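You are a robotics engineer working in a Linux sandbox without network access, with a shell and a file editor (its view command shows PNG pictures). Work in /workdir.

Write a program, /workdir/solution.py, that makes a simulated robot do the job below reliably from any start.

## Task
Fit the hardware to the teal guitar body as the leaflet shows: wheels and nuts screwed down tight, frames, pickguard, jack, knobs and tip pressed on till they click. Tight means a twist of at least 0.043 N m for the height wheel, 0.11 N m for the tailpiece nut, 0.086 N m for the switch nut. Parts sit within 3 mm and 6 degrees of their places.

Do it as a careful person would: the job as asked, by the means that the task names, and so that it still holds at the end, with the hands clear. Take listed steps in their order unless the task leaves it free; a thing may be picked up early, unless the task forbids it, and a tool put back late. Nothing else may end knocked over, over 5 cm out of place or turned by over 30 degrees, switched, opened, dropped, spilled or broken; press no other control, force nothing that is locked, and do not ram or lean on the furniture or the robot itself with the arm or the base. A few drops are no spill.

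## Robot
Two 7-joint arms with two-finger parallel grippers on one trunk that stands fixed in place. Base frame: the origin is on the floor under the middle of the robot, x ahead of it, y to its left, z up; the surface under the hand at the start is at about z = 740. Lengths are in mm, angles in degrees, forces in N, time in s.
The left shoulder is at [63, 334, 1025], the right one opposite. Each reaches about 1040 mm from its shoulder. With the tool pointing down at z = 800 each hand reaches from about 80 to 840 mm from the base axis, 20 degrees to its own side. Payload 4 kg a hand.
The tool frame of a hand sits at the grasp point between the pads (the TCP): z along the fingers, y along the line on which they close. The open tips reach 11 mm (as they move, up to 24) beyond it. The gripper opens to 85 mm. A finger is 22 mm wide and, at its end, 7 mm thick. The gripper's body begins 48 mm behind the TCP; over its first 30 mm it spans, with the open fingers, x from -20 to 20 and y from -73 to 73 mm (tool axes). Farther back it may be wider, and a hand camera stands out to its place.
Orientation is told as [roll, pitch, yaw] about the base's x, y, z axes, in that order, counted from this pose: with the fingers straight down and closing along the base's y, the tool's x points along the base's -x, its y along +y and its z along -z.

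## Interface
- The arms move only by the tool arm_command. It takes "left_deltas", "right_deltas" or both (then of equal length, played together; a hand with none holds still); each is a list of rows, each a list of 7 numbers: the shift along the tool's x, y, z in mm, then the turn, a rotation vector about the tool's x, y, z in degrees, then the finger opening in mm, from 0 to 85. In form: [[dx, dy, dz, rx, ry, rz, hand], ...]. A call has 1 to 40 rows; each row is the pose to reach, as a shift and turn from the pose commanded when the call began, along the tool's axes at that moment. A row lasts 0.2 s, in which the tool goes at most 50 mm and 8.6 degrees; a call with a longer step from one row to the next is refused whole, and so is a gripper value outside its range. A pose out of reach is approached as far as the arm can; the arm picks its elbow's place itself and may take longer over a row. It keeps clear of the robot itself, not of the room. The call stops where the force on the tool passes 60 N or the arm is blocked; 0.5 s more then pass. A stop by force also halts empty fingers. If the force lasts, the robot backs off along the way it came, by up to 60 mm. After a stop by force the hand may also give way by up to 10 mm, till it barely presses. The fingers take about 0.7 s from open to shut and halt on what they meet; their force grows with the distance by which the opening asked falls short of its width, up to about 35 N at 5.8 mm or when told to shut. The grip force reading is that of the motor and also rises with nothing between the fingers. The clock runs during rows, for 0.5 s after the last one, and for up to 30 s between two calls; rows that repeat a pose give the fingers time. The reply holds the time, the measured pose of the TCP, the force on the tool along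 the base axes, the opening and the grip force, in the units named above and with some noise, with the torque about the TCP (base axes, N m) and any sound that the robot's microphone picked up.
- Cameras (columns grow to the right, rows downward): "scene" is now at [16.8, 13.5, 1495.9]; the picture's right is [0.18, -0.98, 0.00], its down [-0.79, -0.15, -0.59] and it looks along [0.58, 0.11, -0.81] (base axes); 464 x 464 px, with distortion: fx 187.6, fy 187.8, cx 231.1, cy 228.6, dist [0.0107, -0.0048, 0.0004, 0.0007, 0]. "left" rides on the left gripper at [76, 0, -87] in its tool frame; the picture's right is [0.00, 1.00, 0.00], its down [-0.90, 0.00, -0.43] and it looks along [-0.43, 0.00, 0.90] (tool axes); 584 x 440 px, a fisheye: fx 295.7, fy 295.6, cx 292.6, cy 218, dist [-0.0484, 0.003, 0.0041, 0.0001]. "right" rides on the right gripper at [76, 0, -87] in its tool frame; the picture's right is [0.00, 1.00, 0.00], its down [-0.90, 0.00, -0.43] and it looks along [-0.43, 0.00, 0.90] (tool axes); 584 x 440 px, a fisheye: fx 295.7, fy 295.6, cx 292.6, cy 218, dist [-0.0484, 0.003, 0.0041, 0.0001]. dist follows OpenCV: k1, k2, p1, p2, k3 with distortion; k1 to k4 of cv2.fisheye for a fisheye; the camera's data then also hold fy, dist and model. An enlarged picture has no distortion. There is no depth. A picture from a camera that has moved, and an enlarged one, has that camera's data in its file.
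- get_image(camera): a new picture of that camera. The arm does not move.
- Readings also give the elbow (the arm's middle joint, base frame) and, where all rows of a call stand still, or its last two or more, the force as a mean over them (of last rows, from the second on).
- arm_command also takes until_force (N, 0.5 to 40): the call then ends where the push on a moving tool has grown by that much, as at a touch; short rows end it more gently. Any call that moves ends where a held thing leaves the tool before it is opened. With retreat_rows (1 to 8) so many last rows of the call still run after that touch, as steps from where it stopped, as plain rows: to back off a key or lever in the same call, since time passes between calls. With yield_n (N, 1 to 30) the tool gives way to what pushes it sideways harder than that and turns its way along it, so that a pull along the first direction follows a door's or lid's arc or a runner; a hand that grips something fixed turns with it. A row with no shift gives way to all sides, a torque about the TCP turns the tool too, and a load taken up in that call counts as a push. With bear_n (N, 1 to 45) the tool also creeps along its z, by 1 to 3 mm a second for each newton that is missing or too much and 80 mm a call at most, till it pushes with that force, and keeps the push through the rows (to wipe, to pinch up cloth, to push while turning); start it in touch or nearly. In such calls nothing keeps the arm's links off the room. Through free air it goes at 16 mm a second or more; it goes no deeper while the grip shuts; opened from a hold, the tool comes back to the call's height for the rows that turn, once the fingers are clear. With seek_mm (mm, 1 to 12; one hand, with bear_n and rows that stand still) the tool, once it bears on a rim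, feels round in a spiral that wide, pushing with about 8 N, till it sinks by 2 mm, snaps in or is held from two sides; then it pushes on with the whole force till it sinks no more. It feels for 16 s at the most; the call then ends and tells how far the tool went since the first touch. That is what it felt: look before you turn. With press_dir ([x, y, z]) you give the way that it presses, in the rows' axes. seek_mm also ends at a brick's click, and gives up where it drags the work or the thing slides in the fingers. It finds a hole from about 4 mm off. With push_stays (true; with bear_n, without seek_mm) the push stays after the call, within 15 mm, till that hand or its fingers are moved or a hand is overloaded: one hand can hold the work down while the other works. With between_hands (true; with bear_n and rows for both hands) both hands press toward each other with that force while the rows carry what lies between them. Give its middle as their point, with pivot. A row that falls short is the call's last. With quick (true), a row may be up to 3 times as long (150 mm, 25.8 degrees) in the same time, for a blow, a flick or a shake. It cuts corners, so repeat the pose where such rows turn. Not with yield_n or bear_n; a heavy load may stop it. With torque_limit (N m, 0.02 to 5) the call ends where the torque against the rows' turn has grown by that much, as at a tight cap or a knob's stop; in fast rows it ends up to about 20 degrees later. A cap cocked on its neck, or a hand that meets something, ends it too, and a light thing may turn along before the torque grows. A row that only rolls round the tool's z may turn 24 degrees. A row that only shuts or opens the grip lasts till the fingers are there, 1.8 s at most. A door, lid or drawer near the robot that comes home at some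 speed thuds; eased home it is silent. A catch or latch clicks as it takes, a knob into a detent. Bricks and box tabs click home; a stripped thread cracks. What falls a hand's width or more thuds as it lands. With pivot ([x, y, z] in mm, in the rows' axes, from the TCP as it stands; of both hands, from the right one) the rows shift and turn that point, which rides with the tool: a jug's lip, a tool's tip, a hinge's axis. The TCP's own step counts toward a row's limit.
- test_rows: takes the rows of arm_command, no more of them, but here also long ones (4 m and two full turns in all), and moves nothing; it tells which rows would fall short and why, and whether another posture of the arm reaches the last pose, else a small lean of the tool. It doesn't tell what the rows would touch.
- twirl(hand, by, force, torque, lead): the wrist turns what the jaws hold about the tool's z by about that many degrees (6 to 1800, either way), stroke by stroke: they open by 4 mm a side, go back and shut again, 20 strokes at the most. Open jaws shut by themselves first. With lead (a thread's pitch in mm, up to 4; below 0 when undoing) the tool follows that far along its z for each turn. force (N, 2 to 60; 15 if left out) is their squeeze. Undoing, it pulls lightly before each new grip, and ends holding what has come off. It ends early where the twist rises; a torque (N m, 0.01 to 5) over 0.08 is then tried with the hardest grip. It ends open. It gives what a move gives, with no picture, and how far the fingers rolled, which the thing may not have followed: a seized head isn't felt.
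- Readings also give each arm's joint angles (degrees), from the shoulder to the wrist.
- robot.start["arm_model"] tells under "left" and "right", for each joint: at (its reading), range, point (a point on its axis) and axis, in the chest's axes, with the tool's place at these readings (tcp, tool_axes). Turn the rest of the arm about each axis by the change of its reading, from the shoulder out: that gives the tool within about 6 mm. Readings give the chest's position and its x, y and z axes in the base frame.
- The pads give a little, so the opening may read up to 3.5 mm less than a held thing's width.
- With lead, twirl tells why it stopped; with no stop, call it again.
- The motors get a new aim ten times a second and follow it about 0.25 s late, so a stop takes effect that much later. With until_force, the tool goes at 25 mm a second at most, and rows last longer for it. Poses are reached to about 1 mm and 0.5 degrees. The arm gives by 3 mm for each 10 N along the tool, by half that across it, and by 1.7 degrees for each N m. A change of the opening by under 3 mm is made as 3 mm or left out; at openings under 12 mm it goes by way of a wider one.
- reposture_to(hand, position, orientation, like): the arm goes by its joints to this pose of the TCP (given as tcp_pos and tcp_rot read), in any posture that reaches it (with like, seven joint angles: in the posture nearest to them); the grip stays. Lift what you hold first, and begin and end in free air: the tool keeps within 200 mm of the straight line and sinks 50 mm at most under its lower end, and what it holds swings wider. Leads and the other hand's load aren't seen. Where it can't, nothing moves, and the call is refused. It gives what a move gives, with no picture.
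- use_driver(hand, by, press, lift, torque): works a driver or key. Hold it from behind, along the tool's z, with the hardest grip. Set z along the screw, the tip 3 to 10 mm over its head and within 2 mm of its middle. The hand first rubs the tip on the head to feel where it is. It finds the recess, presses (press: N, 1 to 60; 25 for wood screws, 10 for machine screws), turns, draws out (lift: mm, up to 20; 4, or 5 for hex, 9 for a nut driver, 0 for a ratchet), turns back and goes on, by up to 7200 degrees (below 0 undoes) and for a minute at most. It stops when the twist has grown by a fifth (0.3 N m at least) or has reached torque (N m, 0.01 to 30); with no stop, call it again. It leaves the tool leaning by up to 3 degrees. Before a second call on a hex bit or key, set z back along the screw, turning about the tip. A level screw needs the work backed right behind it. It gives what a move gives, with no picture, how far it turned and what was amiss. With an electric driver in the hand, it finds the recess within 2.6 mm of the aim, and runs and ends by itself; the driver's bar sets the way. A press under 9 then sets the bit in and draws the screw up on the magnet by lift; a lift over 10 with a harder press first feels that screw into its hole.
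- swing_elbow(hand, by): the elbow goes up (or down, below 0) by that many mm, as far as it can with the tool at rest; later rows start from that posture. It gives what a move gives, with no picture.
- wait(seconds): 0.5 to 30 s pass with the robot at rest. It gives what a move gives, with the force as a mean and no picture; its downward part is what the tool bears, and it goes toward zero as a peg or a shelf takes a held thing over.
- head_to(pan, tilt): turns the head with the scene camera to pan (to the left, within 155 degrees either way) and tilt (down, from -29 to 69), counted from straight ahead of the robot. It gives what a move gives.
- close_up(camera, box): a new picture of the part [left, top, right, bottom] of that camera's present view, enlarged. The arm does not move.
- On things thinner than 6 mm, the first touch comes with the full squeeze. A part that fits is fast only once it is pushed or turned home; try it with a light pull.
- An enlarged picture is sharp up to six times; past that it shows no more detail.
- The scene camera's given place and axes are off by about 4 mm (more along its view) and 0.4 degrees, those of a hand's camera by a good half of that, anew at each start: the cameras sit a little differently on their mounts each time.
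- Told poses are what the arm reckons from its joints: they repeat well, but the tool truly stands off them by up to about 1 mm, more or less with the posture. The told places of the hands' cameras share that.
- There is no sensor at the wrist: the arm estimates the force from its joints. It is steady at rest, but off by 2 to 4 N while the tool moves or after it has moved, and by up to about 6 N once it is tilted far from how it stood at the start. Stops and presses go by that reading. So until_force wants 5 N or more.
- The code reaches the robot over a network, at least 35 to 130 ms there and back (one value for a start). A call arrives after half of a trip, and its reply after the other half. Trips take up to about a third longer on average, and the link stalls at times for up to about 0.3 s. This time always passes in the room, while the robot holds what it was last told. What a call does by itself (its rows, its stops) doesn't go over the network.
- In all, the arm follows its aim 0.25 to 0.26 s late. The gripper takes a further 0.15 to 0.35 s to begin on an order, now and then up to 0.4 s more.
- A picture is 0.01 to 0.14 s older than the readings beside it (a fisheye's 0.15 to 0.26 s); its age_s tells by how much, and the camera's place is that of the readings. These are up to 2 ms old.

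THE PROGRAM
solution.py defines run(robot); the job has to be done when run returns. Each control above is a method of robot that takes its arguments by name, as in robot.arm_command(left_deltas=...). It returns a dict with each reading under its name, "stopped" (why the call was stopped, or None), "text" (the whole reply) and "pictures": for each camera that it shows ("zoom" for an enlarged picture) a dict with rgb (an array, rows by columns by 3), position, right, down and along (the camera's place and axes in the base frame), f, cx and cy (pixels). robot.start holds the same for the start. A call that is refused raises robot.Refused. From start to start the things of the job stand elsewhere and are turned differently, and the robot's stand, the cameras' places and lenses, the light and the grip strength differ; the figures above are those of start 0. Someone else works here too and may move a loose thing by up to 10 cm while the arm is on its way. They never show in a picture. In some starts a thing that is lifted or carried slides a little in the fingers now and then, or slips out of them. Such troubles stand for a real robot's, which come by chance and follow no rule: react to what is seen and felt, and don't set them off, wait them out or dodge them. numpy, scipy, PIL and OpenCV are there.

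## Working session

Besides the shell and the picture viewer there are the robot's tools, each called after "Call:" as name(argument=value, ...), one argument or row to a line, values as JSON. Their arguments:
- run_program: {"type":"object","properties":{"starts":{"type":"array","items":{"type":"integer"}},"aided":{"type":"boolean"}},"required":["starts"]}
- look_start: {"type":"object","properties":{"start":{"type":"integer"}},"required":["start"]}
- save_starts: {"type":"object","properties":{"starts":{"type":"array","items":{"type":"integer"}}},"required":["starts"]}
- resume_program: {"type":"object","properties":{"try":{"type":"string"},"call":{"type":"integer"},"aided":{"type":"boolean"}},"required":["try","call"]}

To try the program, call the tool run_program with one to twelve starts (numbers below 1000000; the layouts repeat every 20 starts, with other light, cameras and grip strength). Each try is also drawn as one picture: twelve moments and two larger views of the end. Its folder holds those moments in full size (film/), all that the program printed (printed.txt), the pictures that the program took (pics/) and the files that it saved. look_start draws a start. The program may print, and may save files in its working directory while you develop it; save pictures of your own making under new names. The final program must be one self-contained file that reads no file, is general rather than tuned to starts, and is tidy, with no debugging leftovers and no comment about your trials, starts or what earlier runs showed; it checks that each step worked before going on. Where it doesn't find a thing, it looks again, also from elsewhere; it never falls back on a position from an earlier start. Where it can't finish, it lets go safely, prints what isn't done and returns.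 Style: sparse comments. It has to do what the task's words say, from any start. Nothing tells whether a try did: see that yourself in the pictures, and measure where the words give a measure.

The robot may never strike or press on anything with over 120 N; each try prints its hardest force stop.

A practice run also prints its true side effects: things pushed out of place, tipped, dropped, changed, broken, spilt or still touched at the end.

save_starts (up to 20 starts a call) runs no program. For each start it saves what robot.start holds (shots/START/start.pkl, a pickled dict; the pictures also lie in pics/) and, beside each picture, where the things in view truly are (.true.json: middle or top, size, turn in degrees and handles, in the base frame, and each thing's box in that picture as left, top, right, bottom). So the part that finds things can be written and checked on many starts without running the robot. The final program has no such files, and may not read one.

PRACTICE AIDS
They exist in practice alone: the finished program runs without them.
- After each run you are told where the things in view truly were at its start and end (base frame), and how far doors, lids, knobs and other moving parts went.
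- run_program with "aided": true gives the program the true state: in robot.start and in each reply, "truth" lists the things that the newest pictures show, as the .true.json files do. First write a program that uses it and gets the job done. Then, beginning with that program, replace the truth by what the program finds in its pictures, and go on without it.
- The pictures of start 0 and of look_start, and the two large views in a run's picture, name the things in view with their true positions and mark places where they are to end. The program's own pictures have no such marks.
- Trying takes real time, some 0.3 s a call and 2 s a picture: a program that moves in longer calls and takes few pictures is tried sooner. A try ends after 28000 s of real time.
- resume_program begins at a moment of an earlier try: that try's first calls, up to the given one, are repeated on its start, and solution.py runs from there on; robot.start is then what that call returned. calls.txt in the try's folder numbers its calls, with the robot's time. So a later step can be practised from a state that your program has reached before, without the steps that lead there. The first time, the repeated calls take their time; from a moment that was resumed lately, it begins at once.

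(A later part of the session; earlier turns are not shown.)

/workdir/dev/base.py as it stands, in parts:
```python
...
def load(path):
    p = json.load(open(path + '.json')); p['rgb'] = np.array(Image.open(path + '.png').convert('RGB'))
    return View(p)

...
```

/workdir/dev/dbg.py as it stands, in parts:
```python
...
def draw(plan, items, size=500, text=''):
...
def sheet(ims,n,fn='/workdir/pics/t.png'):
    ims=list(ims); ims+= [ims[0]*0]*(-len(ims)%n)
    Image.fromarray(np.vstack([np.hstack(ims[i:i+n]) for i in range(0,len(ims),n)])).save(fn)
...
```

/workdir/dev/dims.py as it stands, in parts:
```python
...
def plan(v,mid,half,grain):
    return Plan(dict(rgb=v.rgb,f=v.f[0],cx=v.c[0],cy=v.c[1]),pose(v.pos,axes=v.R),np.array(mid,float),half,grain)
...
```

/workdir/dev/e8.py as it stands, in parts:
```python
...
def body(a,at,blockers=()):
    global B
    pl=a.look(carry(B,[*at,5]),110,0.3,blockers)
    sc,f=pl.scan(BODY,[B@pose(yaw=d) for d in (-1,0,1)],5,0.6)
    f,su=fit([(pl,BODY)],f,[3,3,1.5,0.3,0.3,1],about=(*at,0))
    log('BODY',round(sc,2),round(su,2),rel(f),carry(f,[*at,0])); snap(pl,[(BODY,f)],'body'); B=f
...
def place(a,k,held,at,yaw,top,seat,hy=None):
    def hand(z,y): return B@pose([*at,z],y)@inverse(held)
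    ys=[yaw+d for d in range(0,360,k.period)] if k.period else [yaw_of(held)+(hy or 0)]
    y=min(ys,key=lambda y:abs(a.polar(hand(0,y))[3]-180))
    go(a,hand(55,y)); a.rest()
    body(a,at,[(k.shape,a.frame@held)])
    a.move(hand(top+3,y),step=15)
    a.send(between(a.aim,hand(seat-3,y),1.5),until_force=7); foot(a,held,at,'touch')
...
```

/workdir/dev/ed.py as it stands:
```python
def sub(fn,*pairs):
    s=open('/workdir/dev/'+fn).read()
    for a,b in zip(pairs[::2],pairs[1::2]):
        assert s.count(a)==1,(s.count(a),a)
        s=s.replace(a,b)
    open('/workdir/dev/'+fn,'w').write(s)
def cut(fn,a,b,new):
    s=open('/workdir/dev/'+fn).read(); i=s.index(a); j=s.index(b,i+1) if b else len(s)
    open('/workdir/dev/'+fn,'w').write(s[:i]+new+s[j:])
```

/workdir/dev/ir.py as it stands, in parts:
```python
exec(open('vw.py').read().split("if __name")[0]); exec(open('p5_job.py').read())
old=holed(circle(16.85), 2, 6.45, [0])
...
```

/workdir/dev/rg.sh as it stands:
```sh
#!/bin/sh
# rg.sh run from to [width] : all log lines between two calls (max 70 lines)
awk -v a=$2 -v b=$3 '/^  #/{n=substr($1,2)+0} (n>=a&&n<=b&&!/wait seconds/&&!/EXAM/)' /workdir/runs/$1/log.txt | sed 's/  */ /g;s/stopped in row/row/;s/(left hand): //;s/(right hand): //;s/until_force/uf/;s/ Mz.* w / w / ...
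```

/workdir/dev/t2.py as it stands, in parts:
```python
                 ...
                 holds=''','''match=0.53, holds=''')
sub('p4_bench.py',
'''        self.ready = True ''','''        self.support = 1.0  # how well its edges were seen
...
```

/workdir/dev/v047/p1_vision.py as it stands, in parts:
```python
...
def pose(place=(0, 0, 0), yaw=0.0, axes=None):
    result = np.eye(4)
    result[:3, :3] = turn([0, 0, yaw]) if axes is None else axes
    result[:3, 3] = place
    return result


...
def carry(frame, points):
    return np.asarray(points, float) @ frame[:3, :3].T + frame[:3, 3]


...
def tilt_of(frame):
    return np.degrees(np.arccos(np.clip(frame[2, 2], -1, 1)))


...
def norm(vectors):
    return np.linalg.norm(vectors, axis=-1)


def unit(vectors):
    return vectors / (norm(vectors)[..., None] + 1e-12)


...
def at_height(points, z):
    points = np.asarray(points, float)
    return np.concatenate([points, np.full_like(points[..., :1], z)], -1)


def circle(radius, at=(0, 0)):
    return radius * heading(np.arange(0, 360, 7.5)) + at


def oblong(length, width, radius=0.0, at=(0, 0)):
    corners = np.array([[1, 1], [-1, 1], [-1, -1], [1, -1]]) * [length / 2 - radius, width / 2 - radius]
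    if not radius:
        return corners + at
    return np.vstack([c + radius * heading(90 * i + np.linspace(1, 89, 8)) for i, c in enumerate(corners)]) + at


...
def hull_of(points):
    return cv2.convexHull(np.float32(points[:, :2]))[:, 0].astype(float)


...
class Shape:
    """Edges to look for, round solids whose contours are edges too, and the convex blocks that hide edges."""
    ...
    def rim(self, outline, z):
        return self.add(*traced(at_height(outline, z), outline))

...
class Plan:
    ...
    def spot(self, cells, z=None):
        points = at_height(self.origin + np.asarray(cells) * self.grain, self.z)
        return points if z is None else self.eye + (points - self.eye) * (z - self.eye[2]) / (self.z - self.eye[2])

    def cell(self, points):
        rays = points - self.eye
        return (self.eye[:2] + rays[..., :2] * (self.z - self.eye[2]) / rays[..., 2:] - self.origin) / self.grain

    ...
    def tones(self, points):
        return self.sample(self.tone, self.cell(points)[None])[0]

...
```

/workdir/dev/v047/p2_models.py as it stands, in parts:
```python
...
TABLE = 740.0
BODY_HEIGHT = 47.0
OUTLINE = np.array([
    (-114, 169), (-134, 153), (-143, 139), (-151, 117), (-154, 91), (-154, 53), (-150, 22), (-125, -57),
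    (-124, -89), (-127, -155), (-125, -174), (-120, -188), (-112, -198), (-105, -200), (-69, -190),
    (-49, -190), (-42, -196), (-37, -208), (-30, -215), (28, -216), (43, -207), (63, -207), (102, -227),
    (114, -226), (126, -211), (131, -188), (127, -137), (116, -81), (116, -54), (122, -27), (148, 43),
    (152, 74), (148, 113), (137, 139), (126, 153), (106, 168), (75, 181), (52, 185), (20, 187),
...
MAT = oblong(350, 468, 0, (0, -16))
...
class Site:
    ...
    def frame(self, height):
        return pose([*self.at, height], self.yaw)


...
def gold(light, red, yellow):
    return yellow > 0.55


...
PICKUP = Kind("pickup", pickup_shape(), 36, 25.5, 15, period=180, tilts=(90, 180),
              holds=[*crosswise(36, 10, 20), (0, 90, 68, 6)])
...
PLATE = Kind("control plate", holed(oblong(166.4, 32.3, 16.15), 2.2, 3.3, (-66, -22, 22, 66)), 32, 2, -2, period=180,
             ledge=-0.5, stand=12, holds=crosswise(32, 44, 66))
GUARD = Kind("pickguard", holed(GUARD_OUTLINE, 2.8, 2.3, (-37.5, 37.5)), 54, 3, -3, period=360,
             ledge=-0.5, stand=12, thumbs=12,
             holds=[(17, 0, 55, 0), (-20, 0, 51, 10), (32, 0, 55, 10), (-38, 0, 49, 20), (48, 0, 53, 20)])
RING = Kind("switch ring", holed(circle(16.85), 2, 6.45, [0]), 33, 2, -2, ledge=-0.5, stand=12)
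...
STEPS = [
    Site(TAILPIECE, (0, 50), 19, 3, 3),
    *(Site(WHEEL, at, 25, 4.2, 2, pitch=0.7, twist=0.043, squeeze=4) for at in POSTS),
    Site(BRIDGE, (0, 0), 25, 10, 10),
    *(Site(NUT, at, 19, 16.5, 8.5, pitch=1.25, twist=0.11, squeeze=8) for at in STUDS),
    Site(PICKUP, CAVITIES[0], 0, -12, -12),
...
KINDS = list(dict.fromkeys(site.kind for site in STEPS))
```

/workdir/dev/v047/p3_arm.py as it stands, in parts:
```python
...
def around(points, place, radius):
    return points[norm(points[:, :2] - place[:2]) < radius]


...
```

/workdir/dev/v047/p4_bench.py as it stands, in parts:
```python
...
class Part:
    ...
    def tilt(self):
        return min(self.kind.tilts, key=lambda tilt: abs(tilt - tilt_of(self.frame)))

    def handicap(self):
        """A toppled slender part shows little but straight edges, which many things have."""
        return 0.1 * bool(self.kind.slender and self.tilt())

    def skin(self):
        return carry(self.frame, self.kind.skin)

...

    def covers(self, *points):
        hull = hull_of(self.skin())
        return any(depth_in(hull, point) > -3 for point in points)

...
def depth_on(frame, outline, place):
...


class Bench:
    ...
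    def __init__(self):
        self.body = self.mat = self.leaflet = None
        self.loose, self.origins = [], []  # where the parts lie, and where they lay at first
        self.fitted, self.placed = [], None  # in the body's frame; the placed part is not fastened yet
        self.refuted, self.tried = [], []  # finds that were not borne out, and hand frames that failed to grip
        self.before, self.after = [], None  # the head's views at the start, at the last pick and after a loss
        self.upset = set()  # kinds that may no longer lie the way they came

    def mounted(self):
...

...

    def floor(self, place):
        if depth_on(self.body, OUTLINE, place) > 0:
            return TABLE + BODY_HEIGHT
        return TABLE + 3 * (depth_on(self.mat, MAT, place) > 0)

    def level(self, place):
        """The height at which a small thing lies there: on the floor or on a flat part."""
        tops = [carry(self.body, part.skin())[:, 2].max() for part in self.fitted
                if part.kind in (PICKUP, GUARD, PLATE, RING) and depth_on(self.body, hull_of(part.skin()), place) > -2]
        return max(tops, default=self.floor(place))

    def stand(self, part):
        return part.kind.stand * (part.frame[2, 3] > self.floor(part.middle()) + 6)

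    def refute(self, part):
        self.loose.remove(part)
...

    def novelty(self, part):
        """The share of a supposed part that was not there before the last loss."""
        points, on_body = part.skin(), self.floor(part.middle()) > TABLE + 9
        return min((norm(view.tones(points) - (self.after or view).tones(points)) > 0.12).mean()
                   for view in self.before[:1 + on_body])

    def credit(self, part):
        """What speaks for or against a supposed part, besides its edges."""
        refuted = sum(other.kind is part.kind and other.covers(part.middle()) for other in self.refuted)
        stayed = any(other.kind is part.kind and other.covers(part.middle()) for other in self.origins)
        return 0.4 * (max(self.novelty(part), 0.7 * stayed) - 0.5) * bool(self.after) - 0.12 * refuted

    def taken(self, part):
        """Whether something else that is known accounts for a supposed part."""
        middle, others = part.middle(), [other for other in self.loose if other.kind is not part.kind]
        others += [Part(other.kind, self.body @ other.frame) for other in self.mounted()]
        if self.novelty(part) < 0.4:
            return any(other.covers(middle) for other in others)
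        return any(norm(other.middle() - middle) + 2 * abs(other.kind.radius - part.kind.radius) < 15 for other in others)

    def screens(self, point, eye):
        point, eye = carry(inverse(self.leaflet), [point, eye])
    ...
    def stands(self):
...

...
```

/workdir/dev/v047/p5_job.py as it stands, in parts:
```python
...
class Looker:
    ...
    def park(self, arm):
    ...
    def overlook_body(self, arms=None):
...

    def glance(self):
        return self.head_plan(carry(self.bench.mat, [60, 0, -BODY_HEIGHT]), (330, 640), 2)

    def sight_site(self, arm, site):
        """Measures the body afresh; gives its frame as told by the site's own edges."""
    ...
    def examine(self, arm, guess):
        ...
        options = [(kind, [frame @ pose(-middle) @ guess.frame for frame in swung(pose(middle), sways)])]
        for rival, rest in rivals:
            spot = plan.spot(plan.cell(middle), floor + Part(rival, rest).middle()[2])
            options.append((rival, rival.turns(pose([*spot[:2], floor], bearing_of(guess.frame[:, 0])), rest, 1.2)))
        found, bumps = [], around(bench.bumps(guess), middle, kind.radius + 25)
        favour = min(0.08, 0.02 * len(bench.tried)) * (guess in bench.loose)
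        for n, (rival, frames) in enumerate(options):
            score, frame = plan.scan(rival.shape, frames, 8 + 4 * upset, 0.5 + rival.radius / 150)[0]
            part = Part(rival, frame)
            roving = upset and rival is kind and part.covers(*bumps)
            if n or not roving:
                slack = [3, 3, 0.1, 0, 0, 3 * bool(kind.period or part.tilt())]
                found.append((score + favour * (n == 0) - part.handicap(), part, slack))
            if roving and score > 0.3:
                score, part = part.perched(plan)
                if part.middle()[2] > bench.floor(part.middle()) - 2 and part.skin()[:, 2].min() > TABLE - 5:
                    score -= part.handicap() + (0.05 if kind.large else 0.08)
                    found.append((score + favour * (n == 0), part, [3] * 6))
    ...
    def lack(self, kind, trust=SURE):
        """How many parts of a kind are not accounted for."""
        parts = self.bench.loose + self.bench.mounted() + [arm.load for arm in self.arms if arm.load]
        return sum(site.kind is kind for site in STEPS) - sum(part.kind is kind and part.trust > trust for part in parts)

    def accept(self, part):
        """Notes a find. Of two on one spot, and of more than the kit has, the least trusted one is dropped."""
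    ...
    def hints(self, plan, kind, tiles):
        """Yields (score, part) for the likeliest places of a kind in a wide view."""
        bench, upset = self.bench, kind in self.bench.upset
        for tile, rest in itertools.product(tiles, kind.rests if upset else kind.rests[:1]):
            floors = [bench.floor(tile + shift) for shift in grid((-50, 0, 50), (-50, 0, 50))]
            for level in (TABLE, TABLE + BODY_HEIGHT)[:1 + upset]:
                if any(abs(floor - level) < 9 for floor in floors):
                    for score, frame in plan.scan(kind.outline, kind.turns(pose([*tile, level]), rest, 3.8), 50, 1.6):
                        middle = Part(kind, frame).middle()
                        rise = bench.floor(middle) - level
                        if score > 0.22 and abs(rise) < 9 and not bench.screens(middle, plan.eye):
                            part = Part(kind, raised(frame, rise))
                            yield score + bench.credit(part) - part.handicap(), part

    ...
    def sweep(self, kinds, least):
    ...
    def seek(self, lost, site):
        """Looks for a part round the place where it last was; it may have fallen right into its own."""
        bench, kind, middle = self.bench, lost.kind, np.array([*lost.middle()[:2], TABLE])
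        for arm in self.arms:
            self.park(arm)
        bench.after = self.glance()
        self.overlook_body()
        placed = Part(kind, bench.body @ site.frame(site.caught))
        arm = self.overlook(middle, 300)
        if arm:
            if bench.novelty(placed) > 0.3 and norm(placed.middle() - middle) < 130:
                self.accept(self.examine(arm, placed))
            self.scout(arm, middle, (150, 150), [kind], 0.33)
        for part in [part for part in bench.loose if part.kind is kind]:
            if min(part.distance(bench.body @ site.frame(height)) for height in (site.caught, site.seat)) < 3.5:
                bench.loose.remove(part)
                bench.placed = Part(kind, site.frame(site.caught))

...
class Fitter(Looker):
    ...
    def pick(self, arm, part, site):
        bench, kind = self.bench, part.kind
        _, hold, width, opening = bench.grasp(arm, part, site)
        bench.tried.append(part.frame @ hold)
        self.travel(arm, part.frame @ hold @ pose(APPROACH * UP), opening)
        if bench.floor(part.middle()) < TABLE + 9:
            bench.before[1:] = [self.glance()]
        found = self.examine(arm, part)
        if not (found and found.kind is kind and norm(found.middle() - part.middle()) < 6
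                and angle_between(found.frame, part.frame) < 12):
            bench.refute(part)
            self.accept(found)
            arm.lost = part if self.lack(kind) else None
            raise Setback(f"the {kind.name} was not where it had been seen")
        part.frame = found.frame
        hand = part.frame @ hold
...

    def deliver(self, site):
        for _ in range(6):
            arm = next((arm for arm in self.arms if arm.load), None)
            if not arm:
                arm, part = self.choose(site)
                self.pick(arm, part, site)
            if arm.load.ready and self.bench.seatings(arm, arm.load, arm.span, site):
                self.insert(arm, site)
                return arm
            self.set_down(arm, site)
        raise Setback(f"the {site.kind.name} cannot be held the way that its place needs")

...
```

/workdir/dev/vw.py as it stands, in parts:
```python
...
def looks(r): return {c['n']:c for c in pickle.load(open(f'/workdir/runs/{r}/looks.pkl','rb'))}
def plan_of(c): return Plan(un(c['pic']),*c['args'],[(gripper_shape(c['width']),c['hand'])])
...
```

```bash
cd /workdir/dev; cat > /tmp/e.py <<'EOF'
from ed import *
cut('p4_bench.py','    def level(self, place):','    def stand(self, part)','''    def level(self, place):
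        """The height at which a small thing lies there: on the floor, on a flat part or on the next peg."""
        for site in STEPS[len(self.fitted):][:1]:
            if norm(carry(self.body, [*site.at, 0])[:2] - place[:2]) < 5:
                return self.body[2, 3] + site.caught
        tops = [carry(self.body, part.skin())[:, 2].max() for part in self.fitted
                if part.kind in (PICKUP, GUARD, PLATE, RING) and depth_on(self.body, hull_of(part.skin()), place) > -2]
        return max(tops, default=self.floor(place))

''')
cut('p4_bench.py','    def novelty(self, part):','    def credit(','''    def novelty(self, part):
        """The share of a supposed part that was not there before the last loss."""
        if not self.after:
            return 0.0
        middle, points = part.middle(), part.skin() + self.squint
        if not self.on_body(middle) and self.on_body(self.after.spot(self.after.cell(middle), self.body[2, 3])):
            return 0.6  # the body hides it from the head
        worked = self.on_body(middle) or any(len(around(stand, middle, 20)) for stand in self.stands())
        return min((norm(view.tones(points) - self.after.tones(points)) > 0.12).mean()
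                   for view in self.before[:1 + worked])

''')
sub('p4_bench.py','''    def floor(self, place):
        if depth_on(self.body, OUTLINE, place) > 0:
            return TABLE + BODY_HEIGHT
        return TABLE + 3 * (depth_on(self.mat, MAT, place) > 0)
''','''    def on_body(self, place):
        return depth_on(self.body, OUTLINE, place) > 0

    def floor(self, place):
        return TABLE + (BODY_HEIGHT if self.on_body(place) else 3 * (depth_on(self.mat, MAT, place) > 0))
''',
'''        self.before, self.after = [], None  # the head's views at the start, at the last pick and after a loss
''','''        self.before, self.after = [], None  # the head's views at the start, before this step and after a loss
        self.squint = np.zeros(3)  # how far off the head sees things
''',
'''        return any(norm(other.middle() - middle) + 2 * abs(other.kind.radius - part.kind.radius) < 15 for other in others)
''','''        return any(norm(other.middle() - middle) + 2 * abs(other.kind.radius - part.kind.radius) < 15
                   for other in others)
''')
sub('p5_job.py','''    def glance(self):
        return''','''    def glance(self):
        for arm in self.arms:
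            self.park(arm)
        return''',
'''        for arm in self.arms:
            self.park(arm)
        bench.after = self.glance()''','''        bench.after = self.glance()''',
'''        self.overlook_body()
        bench.mat = bench.body
        self.sweep(KINDS''','''        self.overlook_body()
        bench.squint, bench.mat = (bench.mat - bench.body)[:3, 3], bench.body
        self.sweep(KINDS''',
'''        if bench.floor(part.middle()) < TABLE + 9:
            bench.before[1:] = [self.glance()]
''','',
'''    def deliver(self, site):
''','''    def deliver(self, site):
        if site.kind not in self.bench.upset:
            self.bench.before[1:] = [self.glance()]
''',
'yield score + bench.credit(part) - part.handicap(), part','yield score + 2 * bench.credit(part) - part.handicap(), part',
'''        parts = self.bench.loose + self.bench.mounted() + [arm.load for arm in self.arms if arm.load]
        return sum(site.kind is kind for site in STEPS) - sum(part.kind is kind and part.trust > trust for part in parts)
''','''        parts = self.bench.loose + self.bench.mounted() + [arm.load for arm in self.arms if arm.load]
        found = sum(part.kind is kind and part.trust > trust for part in parts)
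        return sum(site.kind is kind for site in STEPS) - found
''')
EOF
python3 /tmp/e.py 2>&1 || PYTHONPATH=/workdir/dev python3 /tmp/e.py; cat vw.py; ./ex.sh 047_start166 328 560 150 | head -50
```

```text
Traceback (most recent call last):
  File "/tmp/e.py", line 1, in <module>
    from ed import *
ModuleNotFoundError: No module named 'ed'
# vw.py size run:n[,n..] ... : redraw logged looks
for f in ('p1_vision','p2_models','p3_arm','p4_bench','dbg'): exec(open('/workdir/dev/'+f+'.py').read())
K={k.name:k for k in KINDS}
def looks(r): return {c['n']:c for c in pickle.load(open(f'/workdir/runs/{r}/looks.pkl','rb'))}
def plan_of(c): return Plan(un(c['pic']),*c['args'],[(gripper_shape(c['width']),c['hand'])])
def shape_of(c):
    b=Bench(); b.fitted=[Part(K[n],f) for n,f in c['fitted']]; return b.shape()
if __name__=='__main__':
    ims=[]; size=int(sys.argv[1])
    for a in sys.argv[2:]:
        r,ns=a.split(':'); L=looks(r)
        for n in ns.split(','):
            c=L[min(L,key=lambda k:abs(k-.2-abs(int(n)))+99*(L[k]['tag']=='glance'))]; it=[(K[k].shape if k in K else shape_of(c),f) for k,f in c['fits'][-1:]]
            if c['tag']=='sight_load': it=[(K[c['load'][0]].shape,c['fits'][-1][1]@c['load'][1])]
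            if c['tag']=='inspect': it=[]
            if not it and c['tag']=='sight_site': it=[(shape_of(c),c['body'])]
            ims.append(draw(plan_of(c),it if int(n)>0 else [],size,f"{r} {n} {c['tag']}"))
    sheet(ims,min(len(ims),1800//size))
DROP pickup[ 526.2 -239.4 806.4] rel [ -71. -222. 19.]
!! insert ('dropped')
 338 picup:0.86 picup:0.85 fit 0.27 trust 0.71 nov 0.88 slant 90 = pickup[ 502.7 -294.3 757.8]/90/6
> pick right pickup[ 502.7 -294.3 757.8]/90/6
 343 picup:0.83 picup:0.83 fit 0.23 trust 0.71 nov 0.90 slant 86 = pickup[ 500.5 -295.7 752.4]/90/6
> set_down
> lay right [ 492.85 -307.33 757.8 ] [90. 0. 0.] 
> pick right pickup[ 492.8 -307.3 757.8]/90/0
 357 picup:0.72 picup:0.50 fit 0.23 trust 0.63 nov 0.82 slant 90 = pickup[ 497.3 -332.3 757.8]/90/180
!! pick ('the pickup was not')
> pick right pickup[ 497.3 -332.3 757.8]/90/180
 362 picup:0.77 picup:0.65 fit 0.04 trust 0.60 nov 0.80 slant 90 = pickup[ 497.2 -307.1 757.8]/90/0
!! pick ('the pickup was not')
> pick right pickup[ 497.2 -307.1 757.8]/90/0
 367 picup:0.70 picup:0.50 fit 0.17 trust 0.48 nov 0.82 slant 90 = pickup[ 497.8 -332.2 757.8]/90/-180
!! pick ('the pickup was not')
 378 picup:0.87 picup:0.87 fit 0.26 trust 0.53 nov 0.86 slant 90 = pickup[ 496.9 -307.5 757.8]/90/0
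> pick right pickup[ 496.9 -307.5 757.8]/90/0
 383 picup:0.69 picup:0.52 fit 0.33 trust 0.47 nov 0.90 slant 90 = pickup[ 497.4 -332.3 757.8]/90/180
!! pick ('the pickup was not')
 394 picup:0.80 picup:0.79 fit 0.08 trust 0.55 nov 0.68 slant 79 = pickup[ 500.8 -307.3 787.5]/90/-180
> pick right pickup[ 500.8 -307.3 787.5]/90/-180
 399 picup:0.71 picup:0.49 fit 0.48 trust 0.44 nov 0.86 slant 90 = pickup[ 497.3 -307.5 757.8]/90/-0
!! pick ('the pickup was not')
 410 picup:0.87 picup:0.87 fit 0.12 trust 0.35 nov 0.90 slant 90 = pickup[ 497.1 -333.2 757.8]/90/-180
 411 picup:0.66 picup:0.66 fit 0.07 trust 0.22 nov 0.07 slant 175 = pickup[ 592.6 -162.7 804.7]/180/0
 418 picup:0.86 picup:0.85 fit 0.10 trust 0.42 nov 0.60 slant 76 = pickup[ 496.2 -306.9 772.7]/90/-179
 419 picup:0.85 picup:0.85 fit 0.36 trust 0.35 nov 0.88 slant 90 = pickup[ 497. -308. 757.8]/90/-1
 420 picup:0.80 picup:0.76 fit 0.43 trust 0.40 nov 0.10 slant 178 = pickup[ 592.7 -161.8 801.9]/180/-0
 421 picup:0.67 picup:0.66 fit 0.08 trust 0.16 nov 0.08 slant 101 = pickup[ 649.3 -437.7 772.2]/90/-66
 422 picup:0.72 picup:0.72 fit 0.00 trust 0.30 nov 0.64 slant 101 = pickup[ 510.7 -281.5 776.2]/90/1
 426 picup:0.68 picup:0.66 fit 0.04 trust 0.19 nov 0.23 slant 87 = pickup[ 795.8 -271.2 773.8]/90/92
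 427 picup:0.60 picup:0.59 fit 0.05 trust 0.20 nov 0.16 slant 90 = pickup[ 783.9 -218.9 757.8]/90/93
 428 picup:0.67 picup:0.66 fit 0.10 trust 0.16 nov 0.04 slant 94 = pickup[ 749.5 -228.2 766.2]/90/91
 429 picup:0.72 picup:0.72 fit 0.12 trust 0.20 nov 0.00 slant 102 = pickup[ 739.7 -253.8 763.8]/90/2
 430 picup:0.70 picup:0.70 fit 0.00 trust 0.14 nov 0.00 slant 102 = pickup[ 683.6 -260. 792.6]/90/0
 434 picup:0.80 picup:0.80 fit 0.03 trust 0.27 nov 0.22 slant 90 = pickup[796.8 26.4 757.8]/90/-90
 435 picup:0.78 picup:0.78 fit 0.16 trust 0.26 nov 0.04 slant 90 = pickup[746. 58.6 760.8]/90/90
 436 picup:0.75 picup:0.75 fit 0.00 trust 0.18 nov 0.07 slant 91 = pickup[796.4 -40.2 793.6]/90/-90
 437 picup:0.66 picup:0.66 fit 0.07 trust 0.20 nov 0.14 slant 90 = pickup[ 797.4 -151.2 757.8]/90/-90
 443 picup:0.69 picup:0.63 fit 0.05 trust 0.16 nov 0.07 slant 62 = pickup[ 589.9 -138.3 796.5]/90/5
 444 picup:0.74 picup:0.73 fit 0.02 trust 0.10 nov 0.04 slant 167 = pickup[442.9 -46.5 770.1]/180/-70
 445 picup:0.71 picup:0.71 fit 0.05 trust 0.15 nov 0.00 slant 85 = pickup[598. 6.9 808.9]/90/2
> pick right pickup[ 497.3 -307.5 757.8]/90/-0
 464 picup:0.70 picup:0.70 fit 0.10 trust 0.31 nov 0.86 slant 90 = pickup[ 497. -307.2 757.8]/90/0
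> set_down
> lay right [ 492.85 -307.33 757.8 ] [90. 0. 0.] 
> pick right pickup[ 492.8 -307.3 757.8]/90/0
 478 picup:0.69 picup:0.51 fit 0.22 trust 0.30 nov 0.90 slant 90 = pickup[ 494. -332.6 757.8]/90/180
!! pick ('the pickup was not')
```

```bash
cd /workdir/dev; cat > /tmp/f.py <<'EOF'
exec(open('vw.py').read().split("if __name")[0])
import glob,re
ims=[]
for d in sorted(glob.glob('/workdir/runs/047*')+glob.glob('/workdir/runs/045*')+glob.glob('/workdir/runs/034*')):
    L=looks(d.split('/')[-1]); out=[]
    for n,c in L.items():
        if c['tag']=='examine' and c['fits'] and c['fits'][-1][0]=='pickup' and abs(tilt_of(c['fits'][-1][1])-90)<1 and float(c['notes'][-1].split('trust ')[1].split()[0])>.42:
            p=Part(PICKUP,c['fits'][-1][1]); plan=plan_of(c)
            facing=unit(plan.eye-p.middle())@p.frame[:3,2]
            t=np.median(plan.tones(carry(p.frame,at_height(circle(8),25.5*(facing>0)))),0)
            out.append(f'{n}:{facing:+.2f} y{t[2]:.2f}')
            if len(ims)<12 and len(out)%2: ims.append(draw(plan,[(PICKUP.shape,p.frame)],300,out[-1]))
    if out: print(d[-3:],*out[:12],sep=' | ')
sheet(ims,6)
EOF
python3 /tmp/f.py
```

```text
166 | 338:-0.19 y0.55 | 357:-0.47 y0.35 | 362:+0.01 y0.27 | 367:-0.47 y0.35 | 378:+0.00 y0.28 | 383:-0.47 y0.36 | 399:-0.74 y1.11 | 489:+0.08 y0.26
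```

View /workdir/pics/t.png

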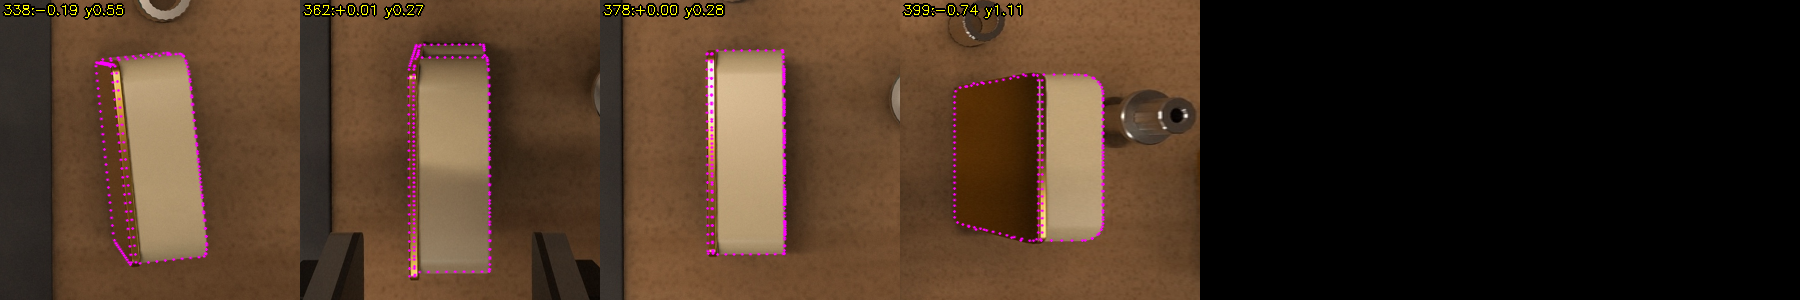

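```bash
cd /workdir/dev; cat > /tmp/e.py <<'EOF'
from ed import *
sub('p4_bench.py','''    def covers(self, *points):''','''    def oriented(self, plan):
        """A pickup on its side has much the same edges either way round, but only its foot is brass."""
        middle, foot = self.middle(), carry(self.frame, at_height(circle(8), 0))
        shown = self.kind is PICKUP and self.tilt() == 90 and unit(plan.eye - middle) @ self.frame[:3, 2] < -0.3
        if shown and not gold(*np.median(plan.tones(foot), 0)):
            return Part(self.kind, pose(middle, 180) @ pose(-middle) @ self.frame)
        return self

    def covers(self, *points):''')
sub('p5_job.py','            part = Part(rival, frame)\n','            part = Part(rival, frame).oriented(plan)\n')
EOF
PYTHONPATH=. python3 /tmp/e.py
./ex.sh 047_start171 425 700 150 | head -40; grep -n "SEEN" ../runs/047_start171/log.txt | grep -o "('pickguard[^)]*)" | head -3; ./ex.sh 047_start168 480 560 150 | head -30
```

```text
DROP pickguard[ 696.8 -151. 813.3] rel [ 98. -284. 26.]
!! insert ('dropped')
 435 picrd:0.83 picrd:0.83 fit 0.52 trust 0.84 nov 0.85 slant 21 = pickguard[ 683.2 -173.7 753.1]
> pick left pickguard[ 683.2 -173.7 753.1]
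 440 picrd:0.83 picrd:0.83 fit 0.50 trust 0.80 nov 0.76 slant 20 = pickguard[ 683.1 -176.5 748.6]
!! pick ('the fingers did not close on the pickguard')
 456 picrd:0.83 picrd:0.83 fit 0.78 trust 0.84 nov 0.78 slant 13 = pickguard[ 688.4 -179.5 746.8]
> pick right pickguard[ 688.4 -179.5 746.8]
 462 picrd:0.83 picrd:0.83 fit 0.52 trust 0.71 nov 0.77 slant 13 = pickguard[ 688.6 -181.2 747.7]
!! pick ('the fingers did not close on the pickguard')
 477 picrd:0.84 picrd:0.84 fit 0.20 trust 0.46 nov 0.79 slant 0 = pickguard[ 672.9 -179.3 740. ]
 486 picrd:0.84 picrd:0.84 fit 0.62 trust 0.63 nov 0.77 slant 0 = pickguard[ 672.6 -177.8 740. ]
> pick right pickguard[ 672.6 -177.8 740. ]
 493 picrd:0.82 picrd:0.82 fit 0.78 trust 0.74 nov 0.82 slant 2 = pickguard[ 673.2 -179.1 744. ]
!! pick ('the fingers did not close on the pickguard')
 510 picrd:0.83 picrd:0.83 fit 0.35 trust 0.37 nov 0.75 slant 0 = pickguard[ 682.1 -177.1 740. ]
 525 picrd:0.81 picrd:0.81 fit 0.18 trust 0.22 nov 0.72 slant 0 = pickguard[ 680.8 -177.6 740. ]
> pick right pickguard[ 682.1 -177.1 740. ]
 551 picrd:0.81 picrd:0.81 fit 0.72 trust 0.58 nov 0.79 slant 1 = pickguard[ 683. -178. 742.3]
!! pick ('the fingers did not close on the pickguard')
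 568 picrd:0.83 picrd:0.83 fit 0.28 trust 0.20 nov 0.70 slant 0 = pickguard[ 692.5 -176.2 740. ]
> pick right pickguard[ 692.5 -176.2 740. ]
 606 picrd:0.79 picrd:0.79 fit 0.73 trust 0.43 nov 0.75 slant 3 = pickguard[ 692.3 -176.5 744.1]
!! pick ('the fingers did not close on the pickguard')
!! complete ('the pickguard was not found')
> pick right pickup frame[ 614.3 -308.4 740. ]
 689 picme:0.78 fit 0.70 trust 0.86 nov 0.01 slant 0 = pickup frame[ 614.3 -308.6 740. ]
DROP pickup frame[ 562.3 -246.8 806.8] rel [ 16. -277. 20.]
!! insert ('dropped')
 490 picme:0.77 picme:0.77 fit 0.86 trust 1.07 nov 0.96 slant 0 = pickup frame[ 555.6 -280.6 740. ]
> pick right pickup frame[ 516.4 -388.7 740. ]
 496 picme:0.77 picme:0.77 fit 0.38 trust 0.70 nov 0.21 slant 0 = pickup frame[ 516.1 -387.5 740. ]
!! insert ('the pickup frame slipped from the fingers')
 512 picme:0.86 picme:0.86 fit 0.75 trust 1.02 nov 0.98 slant 20 = pickup frame[547.7 -16.5 795.3]
> pick right pickup frame[ 555.6 -280.6 740. ]
 519 picme:0.76 picme:0.76 fit 0.54 trust 0.88 nov 0.95 slant 0 = pickup frame[ 556.3 -280.3 740. ]
> set_down
> lay right [ 557.44 -281.91 740. ] [ 0. 0. -15.] 
> pick right pickup frame[ 557.4 -281.9 740. ]
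 533 picme:0.76 picme:0.76 fit 0.55 trust 0.87 nov 0.86 slant 0 = pickup frame[ 557.2 -281.7 740. ]
> set_down
> lay right [ 557.44 -281.91 740. ] [ 0. 0. -15.] 
> pick right pickup frame[ 557.4 -281.9 740. ]
 547 picme:0.76 picme:0.76 fit 0.33 trust 0.77 nov 0.85 slant 0 = pickup frame[ 557.5 -282.7 740. ]
> set_down
> lay right [ 557.44 -281.91 740. ] [ 0. 0. -15.] 
> pick right pickup frame[ 557.4 -281.9 740. ]
 561 picme:0.76 picme:0.76 fit 0.61 trust 0.90 nov 0.87 slant 0 = pickup frame[ 557.2 -281.9 740. ]
```

```bash
cd /workdir/dev; python3 vw.py 360 047_start171:440,462,493,551,606 047_start166:1590,1610 047_start168:1192,1230,512; ./rg.sh 047_start171 493 498 170;  ./rg.sh 047_start171 551 556 170
```

```text
 #494 843.0 r 3r w67 > 675.1 -164.7 790.3 | -0.1 2.6 -99.0 F 0.3 1.1 -0.5 w 66.8 0.1 
 #495 845.0 r 7r w67 uf=9 > 677.5 -163.8 768.5 | 0.6 2.6 -98.8 F 0.6 -0.1 3.5 w 68.0 2.0 
 #496 846.9 r 2r w0 > 675.9 -161.9 768.8 | 0.0 2.6 -98.4 F -1.1 1.0 5.1 w 0.0 16.4 
!! pick Setback('the fingers did not close on the pickguard')
 #497 848.8 r 2r w7 > 676.1 -162.0 769.4 | -0.1 2.5 -98.4 F 0.0 0.3 0.7 w 7.1 0.2 
 #498 850.1 r 4r w7 > 676.6 -163.6 804.8 | -0.1 2.6 -98.4 F 0.2 -1.0 -1.2 w 7.1 0.0 
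> seek pickguard[673.2 -179.1 744. ] pickguard@(-78.0, -104.5) [1145s]
 #552 1009.1 r 3r w67 > 683.2 -162.6 788.2 | 0.0 -1.4 89.5 F -0.9 0.5 -0.6 w 67.2 0.0 
 #553 1011.0 r 7r w67 uf=9 > 685.6 -160.2 767.3 | -0.9 -1.4 89.7 F 1.9 1.7 6.8 w 68.5 2.7 
 #554 1013.0 r 2r w0 > 684.2 -160.1 768.7 | -0.3 -1.8 89.4 F -2.2 0.5 9.3 w 0.0 16.3 
!! pick Setback('the fingers did not close on the pickguard')
 #555 1014.9 r 2r w7 > 683.9 -160.0 769.1 | -0.3 -1.7 89.4 F -0.1 0.3 1.1 w 0.0 4.7 
 #556 1016.2 r 4r w7 > 683.2 -161.5 802.2 | -0.3 -1.3 89.3 F -0.3 -0.6 -1.9 w 8.0 0.1 
> seek pickguard[683. -178. 742.3] pickguard@(-78.0, -104.5) [1404s]
```

View /workdir/pics/t.png

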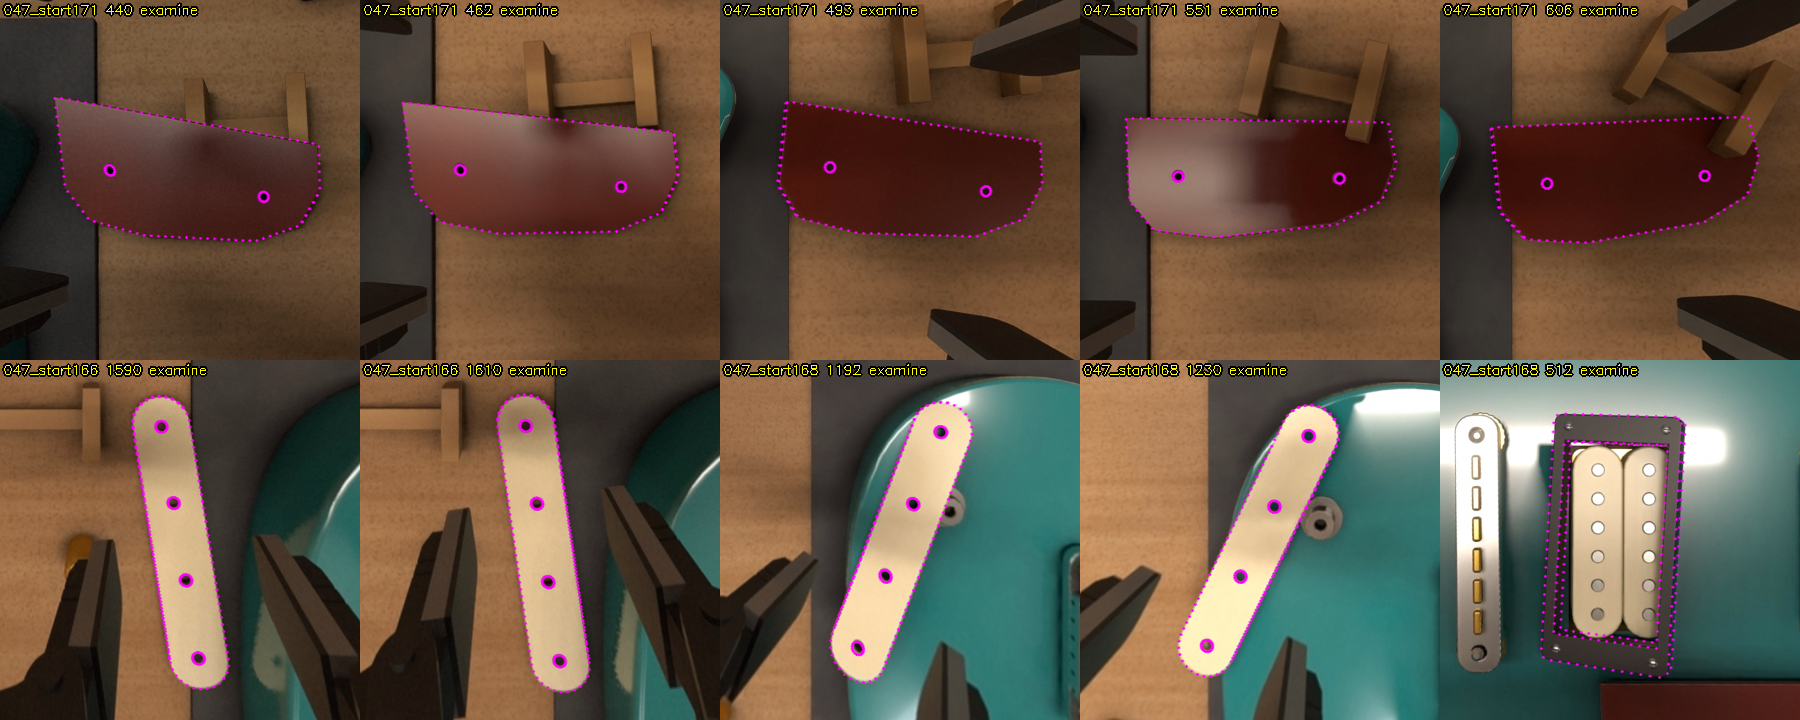

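```bash
cd /workdir/dev; python3 - <<'EOF'
import pickle,json,glob
S={}
for f in glob.glob('/workdir/shots/*/pics/*.true.json')+glob.glob('/workdir/shots/*/*.true.json'):
    d=json.load(open(f)); d=d if isinstance(d,list) else d.get('things',d)
    for t in d:
        if isinstance(t,dict): S.setdefault(t['name'],t.get('size'))
print(S)
EOF
cat > /tmp/f.py <<'EOF'
exec(open('vw.py').read().split("if __name")[0])
ims=[]
for r in ('047_start166','047_start171'):
  L=looks(r)
  for name in ('control plate','pickguard','switch ring'):
    c=[c for n,c in sorted(L.items()) if c['tag']=='examine' and c['fits'] and c['fits'][-1][0]==name][0]
    f=c['fits'][-1][1]; s=Shape()
    if name=='control plate': s.rim(oblong(110,44),0)
    if name=='pickguard': s.rim(oblong(60,44),0)
    if name=='switch ring': s.rim(circle(18),-9)
    ims.append(draw(plan_of(c),[(s,f)],450,name))
sheet(ims,3)
EOF
python3 /tmp/f.py
```

```text
{'cream pickup': [36.0, 68.0, 26.0], 'black pickup': [36.0, 68.0, 26.0], 'guitar bridge': [15.0, 88.0, 14.0], 'tailpiece': [20.0, 104.0, 16.0], 'control plate': [166.0, 32.0, 2.0], 'switch ring': [33.0, 33.0, 2.0], 'pickup frame': [46.0, 89.0, 8.0], 'height wheel': [17.0, 17.0, 8.0], 'tailpiece nut': [18.0, 18.0, 14.0], 'gold dome knob': [19.0, 19.0, 19.0]}
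```

View /workdir/pics/t.png

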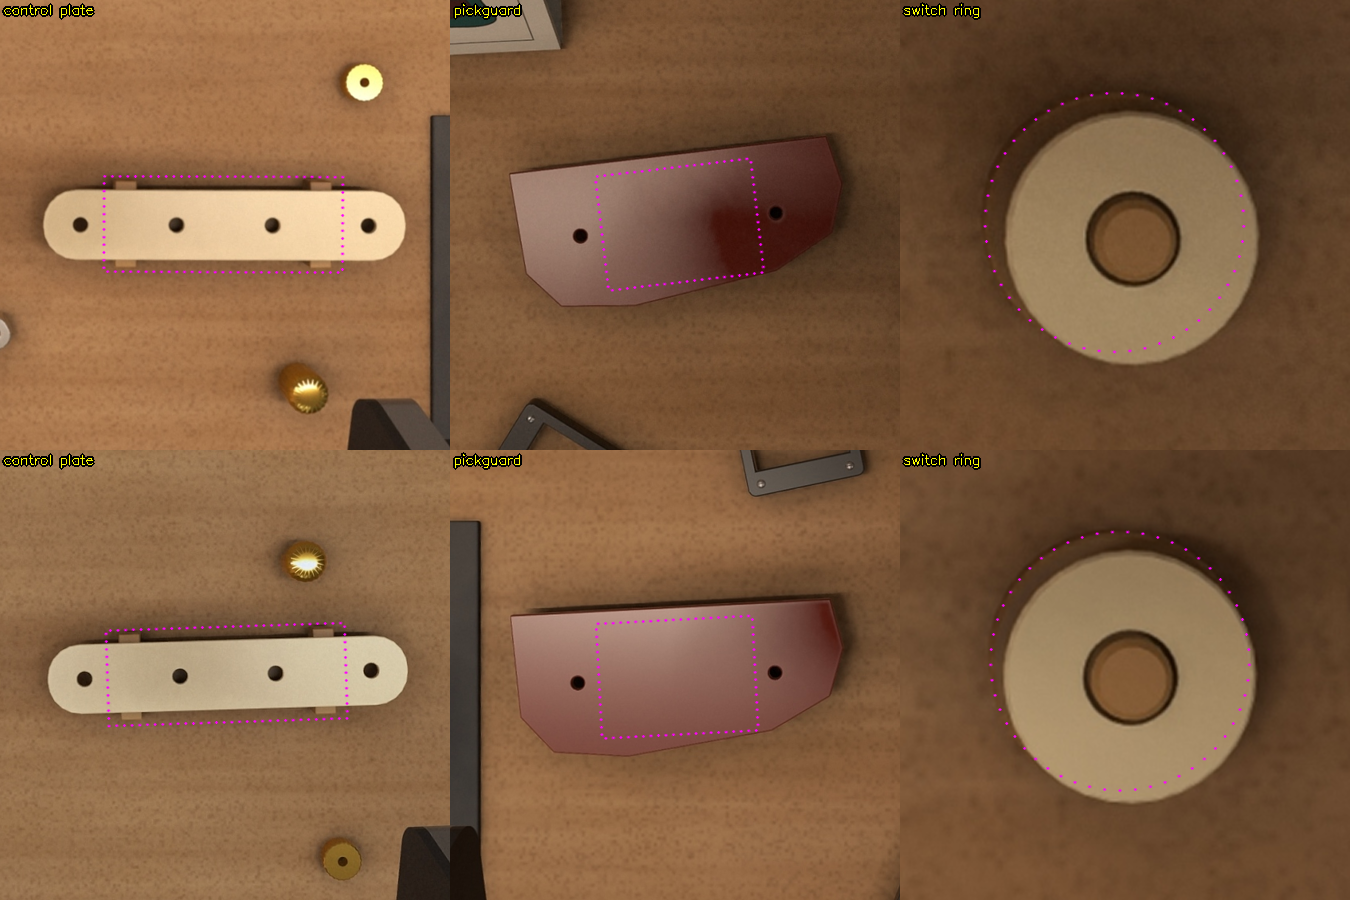

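```bash
cd /workdir/dev; for f in p2_models.py p4_bench.py p5_job.py; do diff v047/$f $f | grep -c '^[<>]'; done; grep -n "oriented\|squint\|on_body\|stands()" p4_bench.py p5_job.py; cat fake.py
```

```text
0
37
17
p4_bench.py:30:    def oriented(self, plan):
p4_bench.py:74:        self.squint = np.zeros(3)  # how far off the head sees things
p4_bench.py:86:    def on_body(self, place):
p4_bench.py:90:        return TABLE + (BODY_HEIGHT if self.on_body(place) else 3 * (depth_on(self.mat, MAT, place) > 0))
p4_bench.py:112:        middle, points = part.middle(), part.skin() + self.squint
p4_bench.py:113:        if not self.on_body(middle) and self.on_body(self.after.spot(self.after.cell(middle), self.body[2, 3])):
p4_bench.py:115:        worked = self.on_body(middle) or any(len(around(stand, middle, 20)) for stand in self.stands())
p4_bench.py:144:        on_body = np.vstack([BODY_SKIN, *(part.skin() for part in self.mounted())])
p4_bench.py:145:        stands = [stand for stand in self.stands() if not (without and without.covers(*stand[::9]))]
p4_bench.py:146:        return np.vstack([carry(self.body, on_body), carry(self.leaflet, LEAFLET_SKIN), *stands,
p4_bench.py:153:        return np.vstack([obstacles[abs(obstacles[:, 2] - self.body[2, 3]) > 1], *self.stands(),
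p5_job.py:118:            part = Part(rival, frame).oriented(plan)
p5_job.py:227:        bench.squint, bench.mat = (bench.mat - bench.body)[:3, 3], bench.body
# kinematic stand-in for planner tests: python3 fake.py layouts...
exec(open('/workdir/dev/st.py').read())
import traceback,time
T=pickle.load(open('truth0.pkl','rb')); Bs=pickle.load(open('bodies.pkl','rb'))
class Fake:
    Refused=KeyError
    def __init__(s,n):
        s.start=pickle.load(open(f'../shots/{n%20}/start.pkl','rb')); s.r=dict(s.start); s.t=0
    def arm_command(s,until_force=None,quick=False,**k):
        (key,rows),=k.items(); h=key.split('_')[0]; arm=[a for a in J.arms if a.side==h][0]
        f0=pose(s.r[h+'_tcp_pos'],axes=Rotation.from_euler('xyz',s.r[h+'_tcp_rot'],degrees=True).as_matrix()); last=f0
        assert len(rows)<=40; bad=0
        for r in rows:
            f=f0@pose(FLIP@r[:3],axes=turn(FLIP@r[3:6])); d=inverse(last)@f; last=f
            assert norm(d[:3,3])<=50*(1+2*quick) and norm(turn_of(d))<=8.6*(1+2*quick),(d[:3,3],turn_of(d))
            assert arm.stretch(f)<732,arm.stretch(f)
            w=carry(f,[0,0,310])-arm.shoulder; st=norm(w); sl=np.arcsin(w[2]/st)-np.arccos(np.clip((st**2+314**2-421**2)/(628*st),-1,1))
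            fa,ab=(np.r_[np.cos(a)*unit(w[:2]),np.sin(a)]@f[:3,:3] for a in (sl,sl+np.pi/2)); q6,q7=np.degrees([np.arccos(-fa[2]),np.arctan2(fa[1],-fa[0])])
            if s.t>12 and (abs(q7)>168 or not 15<q6<116 or ab[2]<-.3*norm(fa[:2]) or st<245): bad=f'   BAD q6 {q6:.0f} q7 {q7:.0f} ab {ab[2]:.2f} st {st:.0f} tilt {tilt_of(f):.0f}'
        if bad: print(bad,[x.name for x in traceback.extract_stack()][-7:-3])
        s.t+=len(rows)*.2+.6
        s.r.update({h+'_tcp_pos':f[:3,3],h+'_tcp_rot':Rotation.from_matrix(f[:3,:3]).as_euler('xyz',degrees=True),h+'_gripper_width':max(r[6],s.__dict__.get('w',0)),h+'_moment':[0,0,.3*(r[6]<16)],h+'_joint angles':[0,20,0,0,0,50]+[arm.sign*(180-arm.polar(f)[3])],'text':'heard: snap' if until_force else ''})
        return s.r
Fitter.examine=lambda s,arm,part,*a,**k: part
Fitter.sight_site=lambda s,*a,**k: s.bench.body
Arm.settle=lambda s:0
Fitter.sight_load=lambda s,*a,**k: True
Fitter.sees_placed=lambda *a:True
_pick=Fitter.pick
def pick(s,arm,part,site):
    c,hold,w=s.bench.grasp(arm,part,site)[:3]; s.robot.w=w
    if c>9.5: print(f'   {part.kind.name} {arm.side} dist {norm(part.frame[:2,3]-arm.shoulder[:2]):.0f} cost {c:.0f} tilt {tilt_of(part.frame@hold):.0f} w {w:.0f} along {hold[0,3]:.0f}')
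    _pick(s,arm,part,site)
Fitter.pick=pick
Fitter.survey=lambda s:0
ATTEMPTS=1
for s_ in STEPS: s_.seat=min(s_.seat,s_.caught-2.6)
def lay(n):
    b=J.bench; d=sorted(d for d in glob.glob('../runs/02[6-9]*')+glob.glob('../runs/03[0-4]*') if int(d.split('start')[1])%20==n%20)[-1]
    b.__dict__.update(state(d)[0]); b.__dict__.pop('stands',0); b.origins=[Part(p.kind,p.frame) for p in b.loose]
def topple(n):
    rng=np.random.default_rng(n)
    for p in J.bench.loose:
        if len(p.kind.tilts)>1:
            old=p.frame; mid=p.middle()[:2]
            for _ in range(20):
                p.frame=pose([*(mid+rng.uniform(-20,20,2)),740],rng.uniform(0,360))@p.kind.rest(p.kind.tilts[1 if rng.random()<.7 else -1])
                if len(around(J.bench.obstacles(p),p.middle(),p.kind.radius+6))==0: break
            else: p.frame=old
_lay=Fitter.lay
def lay_(s,arm,f): print(f'     lay tilt {tilt_of(f):.0f} moved {norm(f[:3,3]-arm.frame[:3,3]):.0f} z {f[2,3]:.0f}'); _lay(s,arm,f)
Fitter.lay=lay_
Fitter.sweep=Fitter.glance=lambda *a:0
for n in map(int,sys.argv[1:]):
    t=time.time(); R=Fake(n); J=Fitter(R)
    for a in J.arms: J.park(a)
    lay(n)
    if n>=100: topple(n)
    try: J.work()
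    except Exception: traceback.print_exc(limit=-3)
    print(n,len(J.bench.fitted),f'sim {R.t:.0f} cpu {time.time()-t:.0f}')
```

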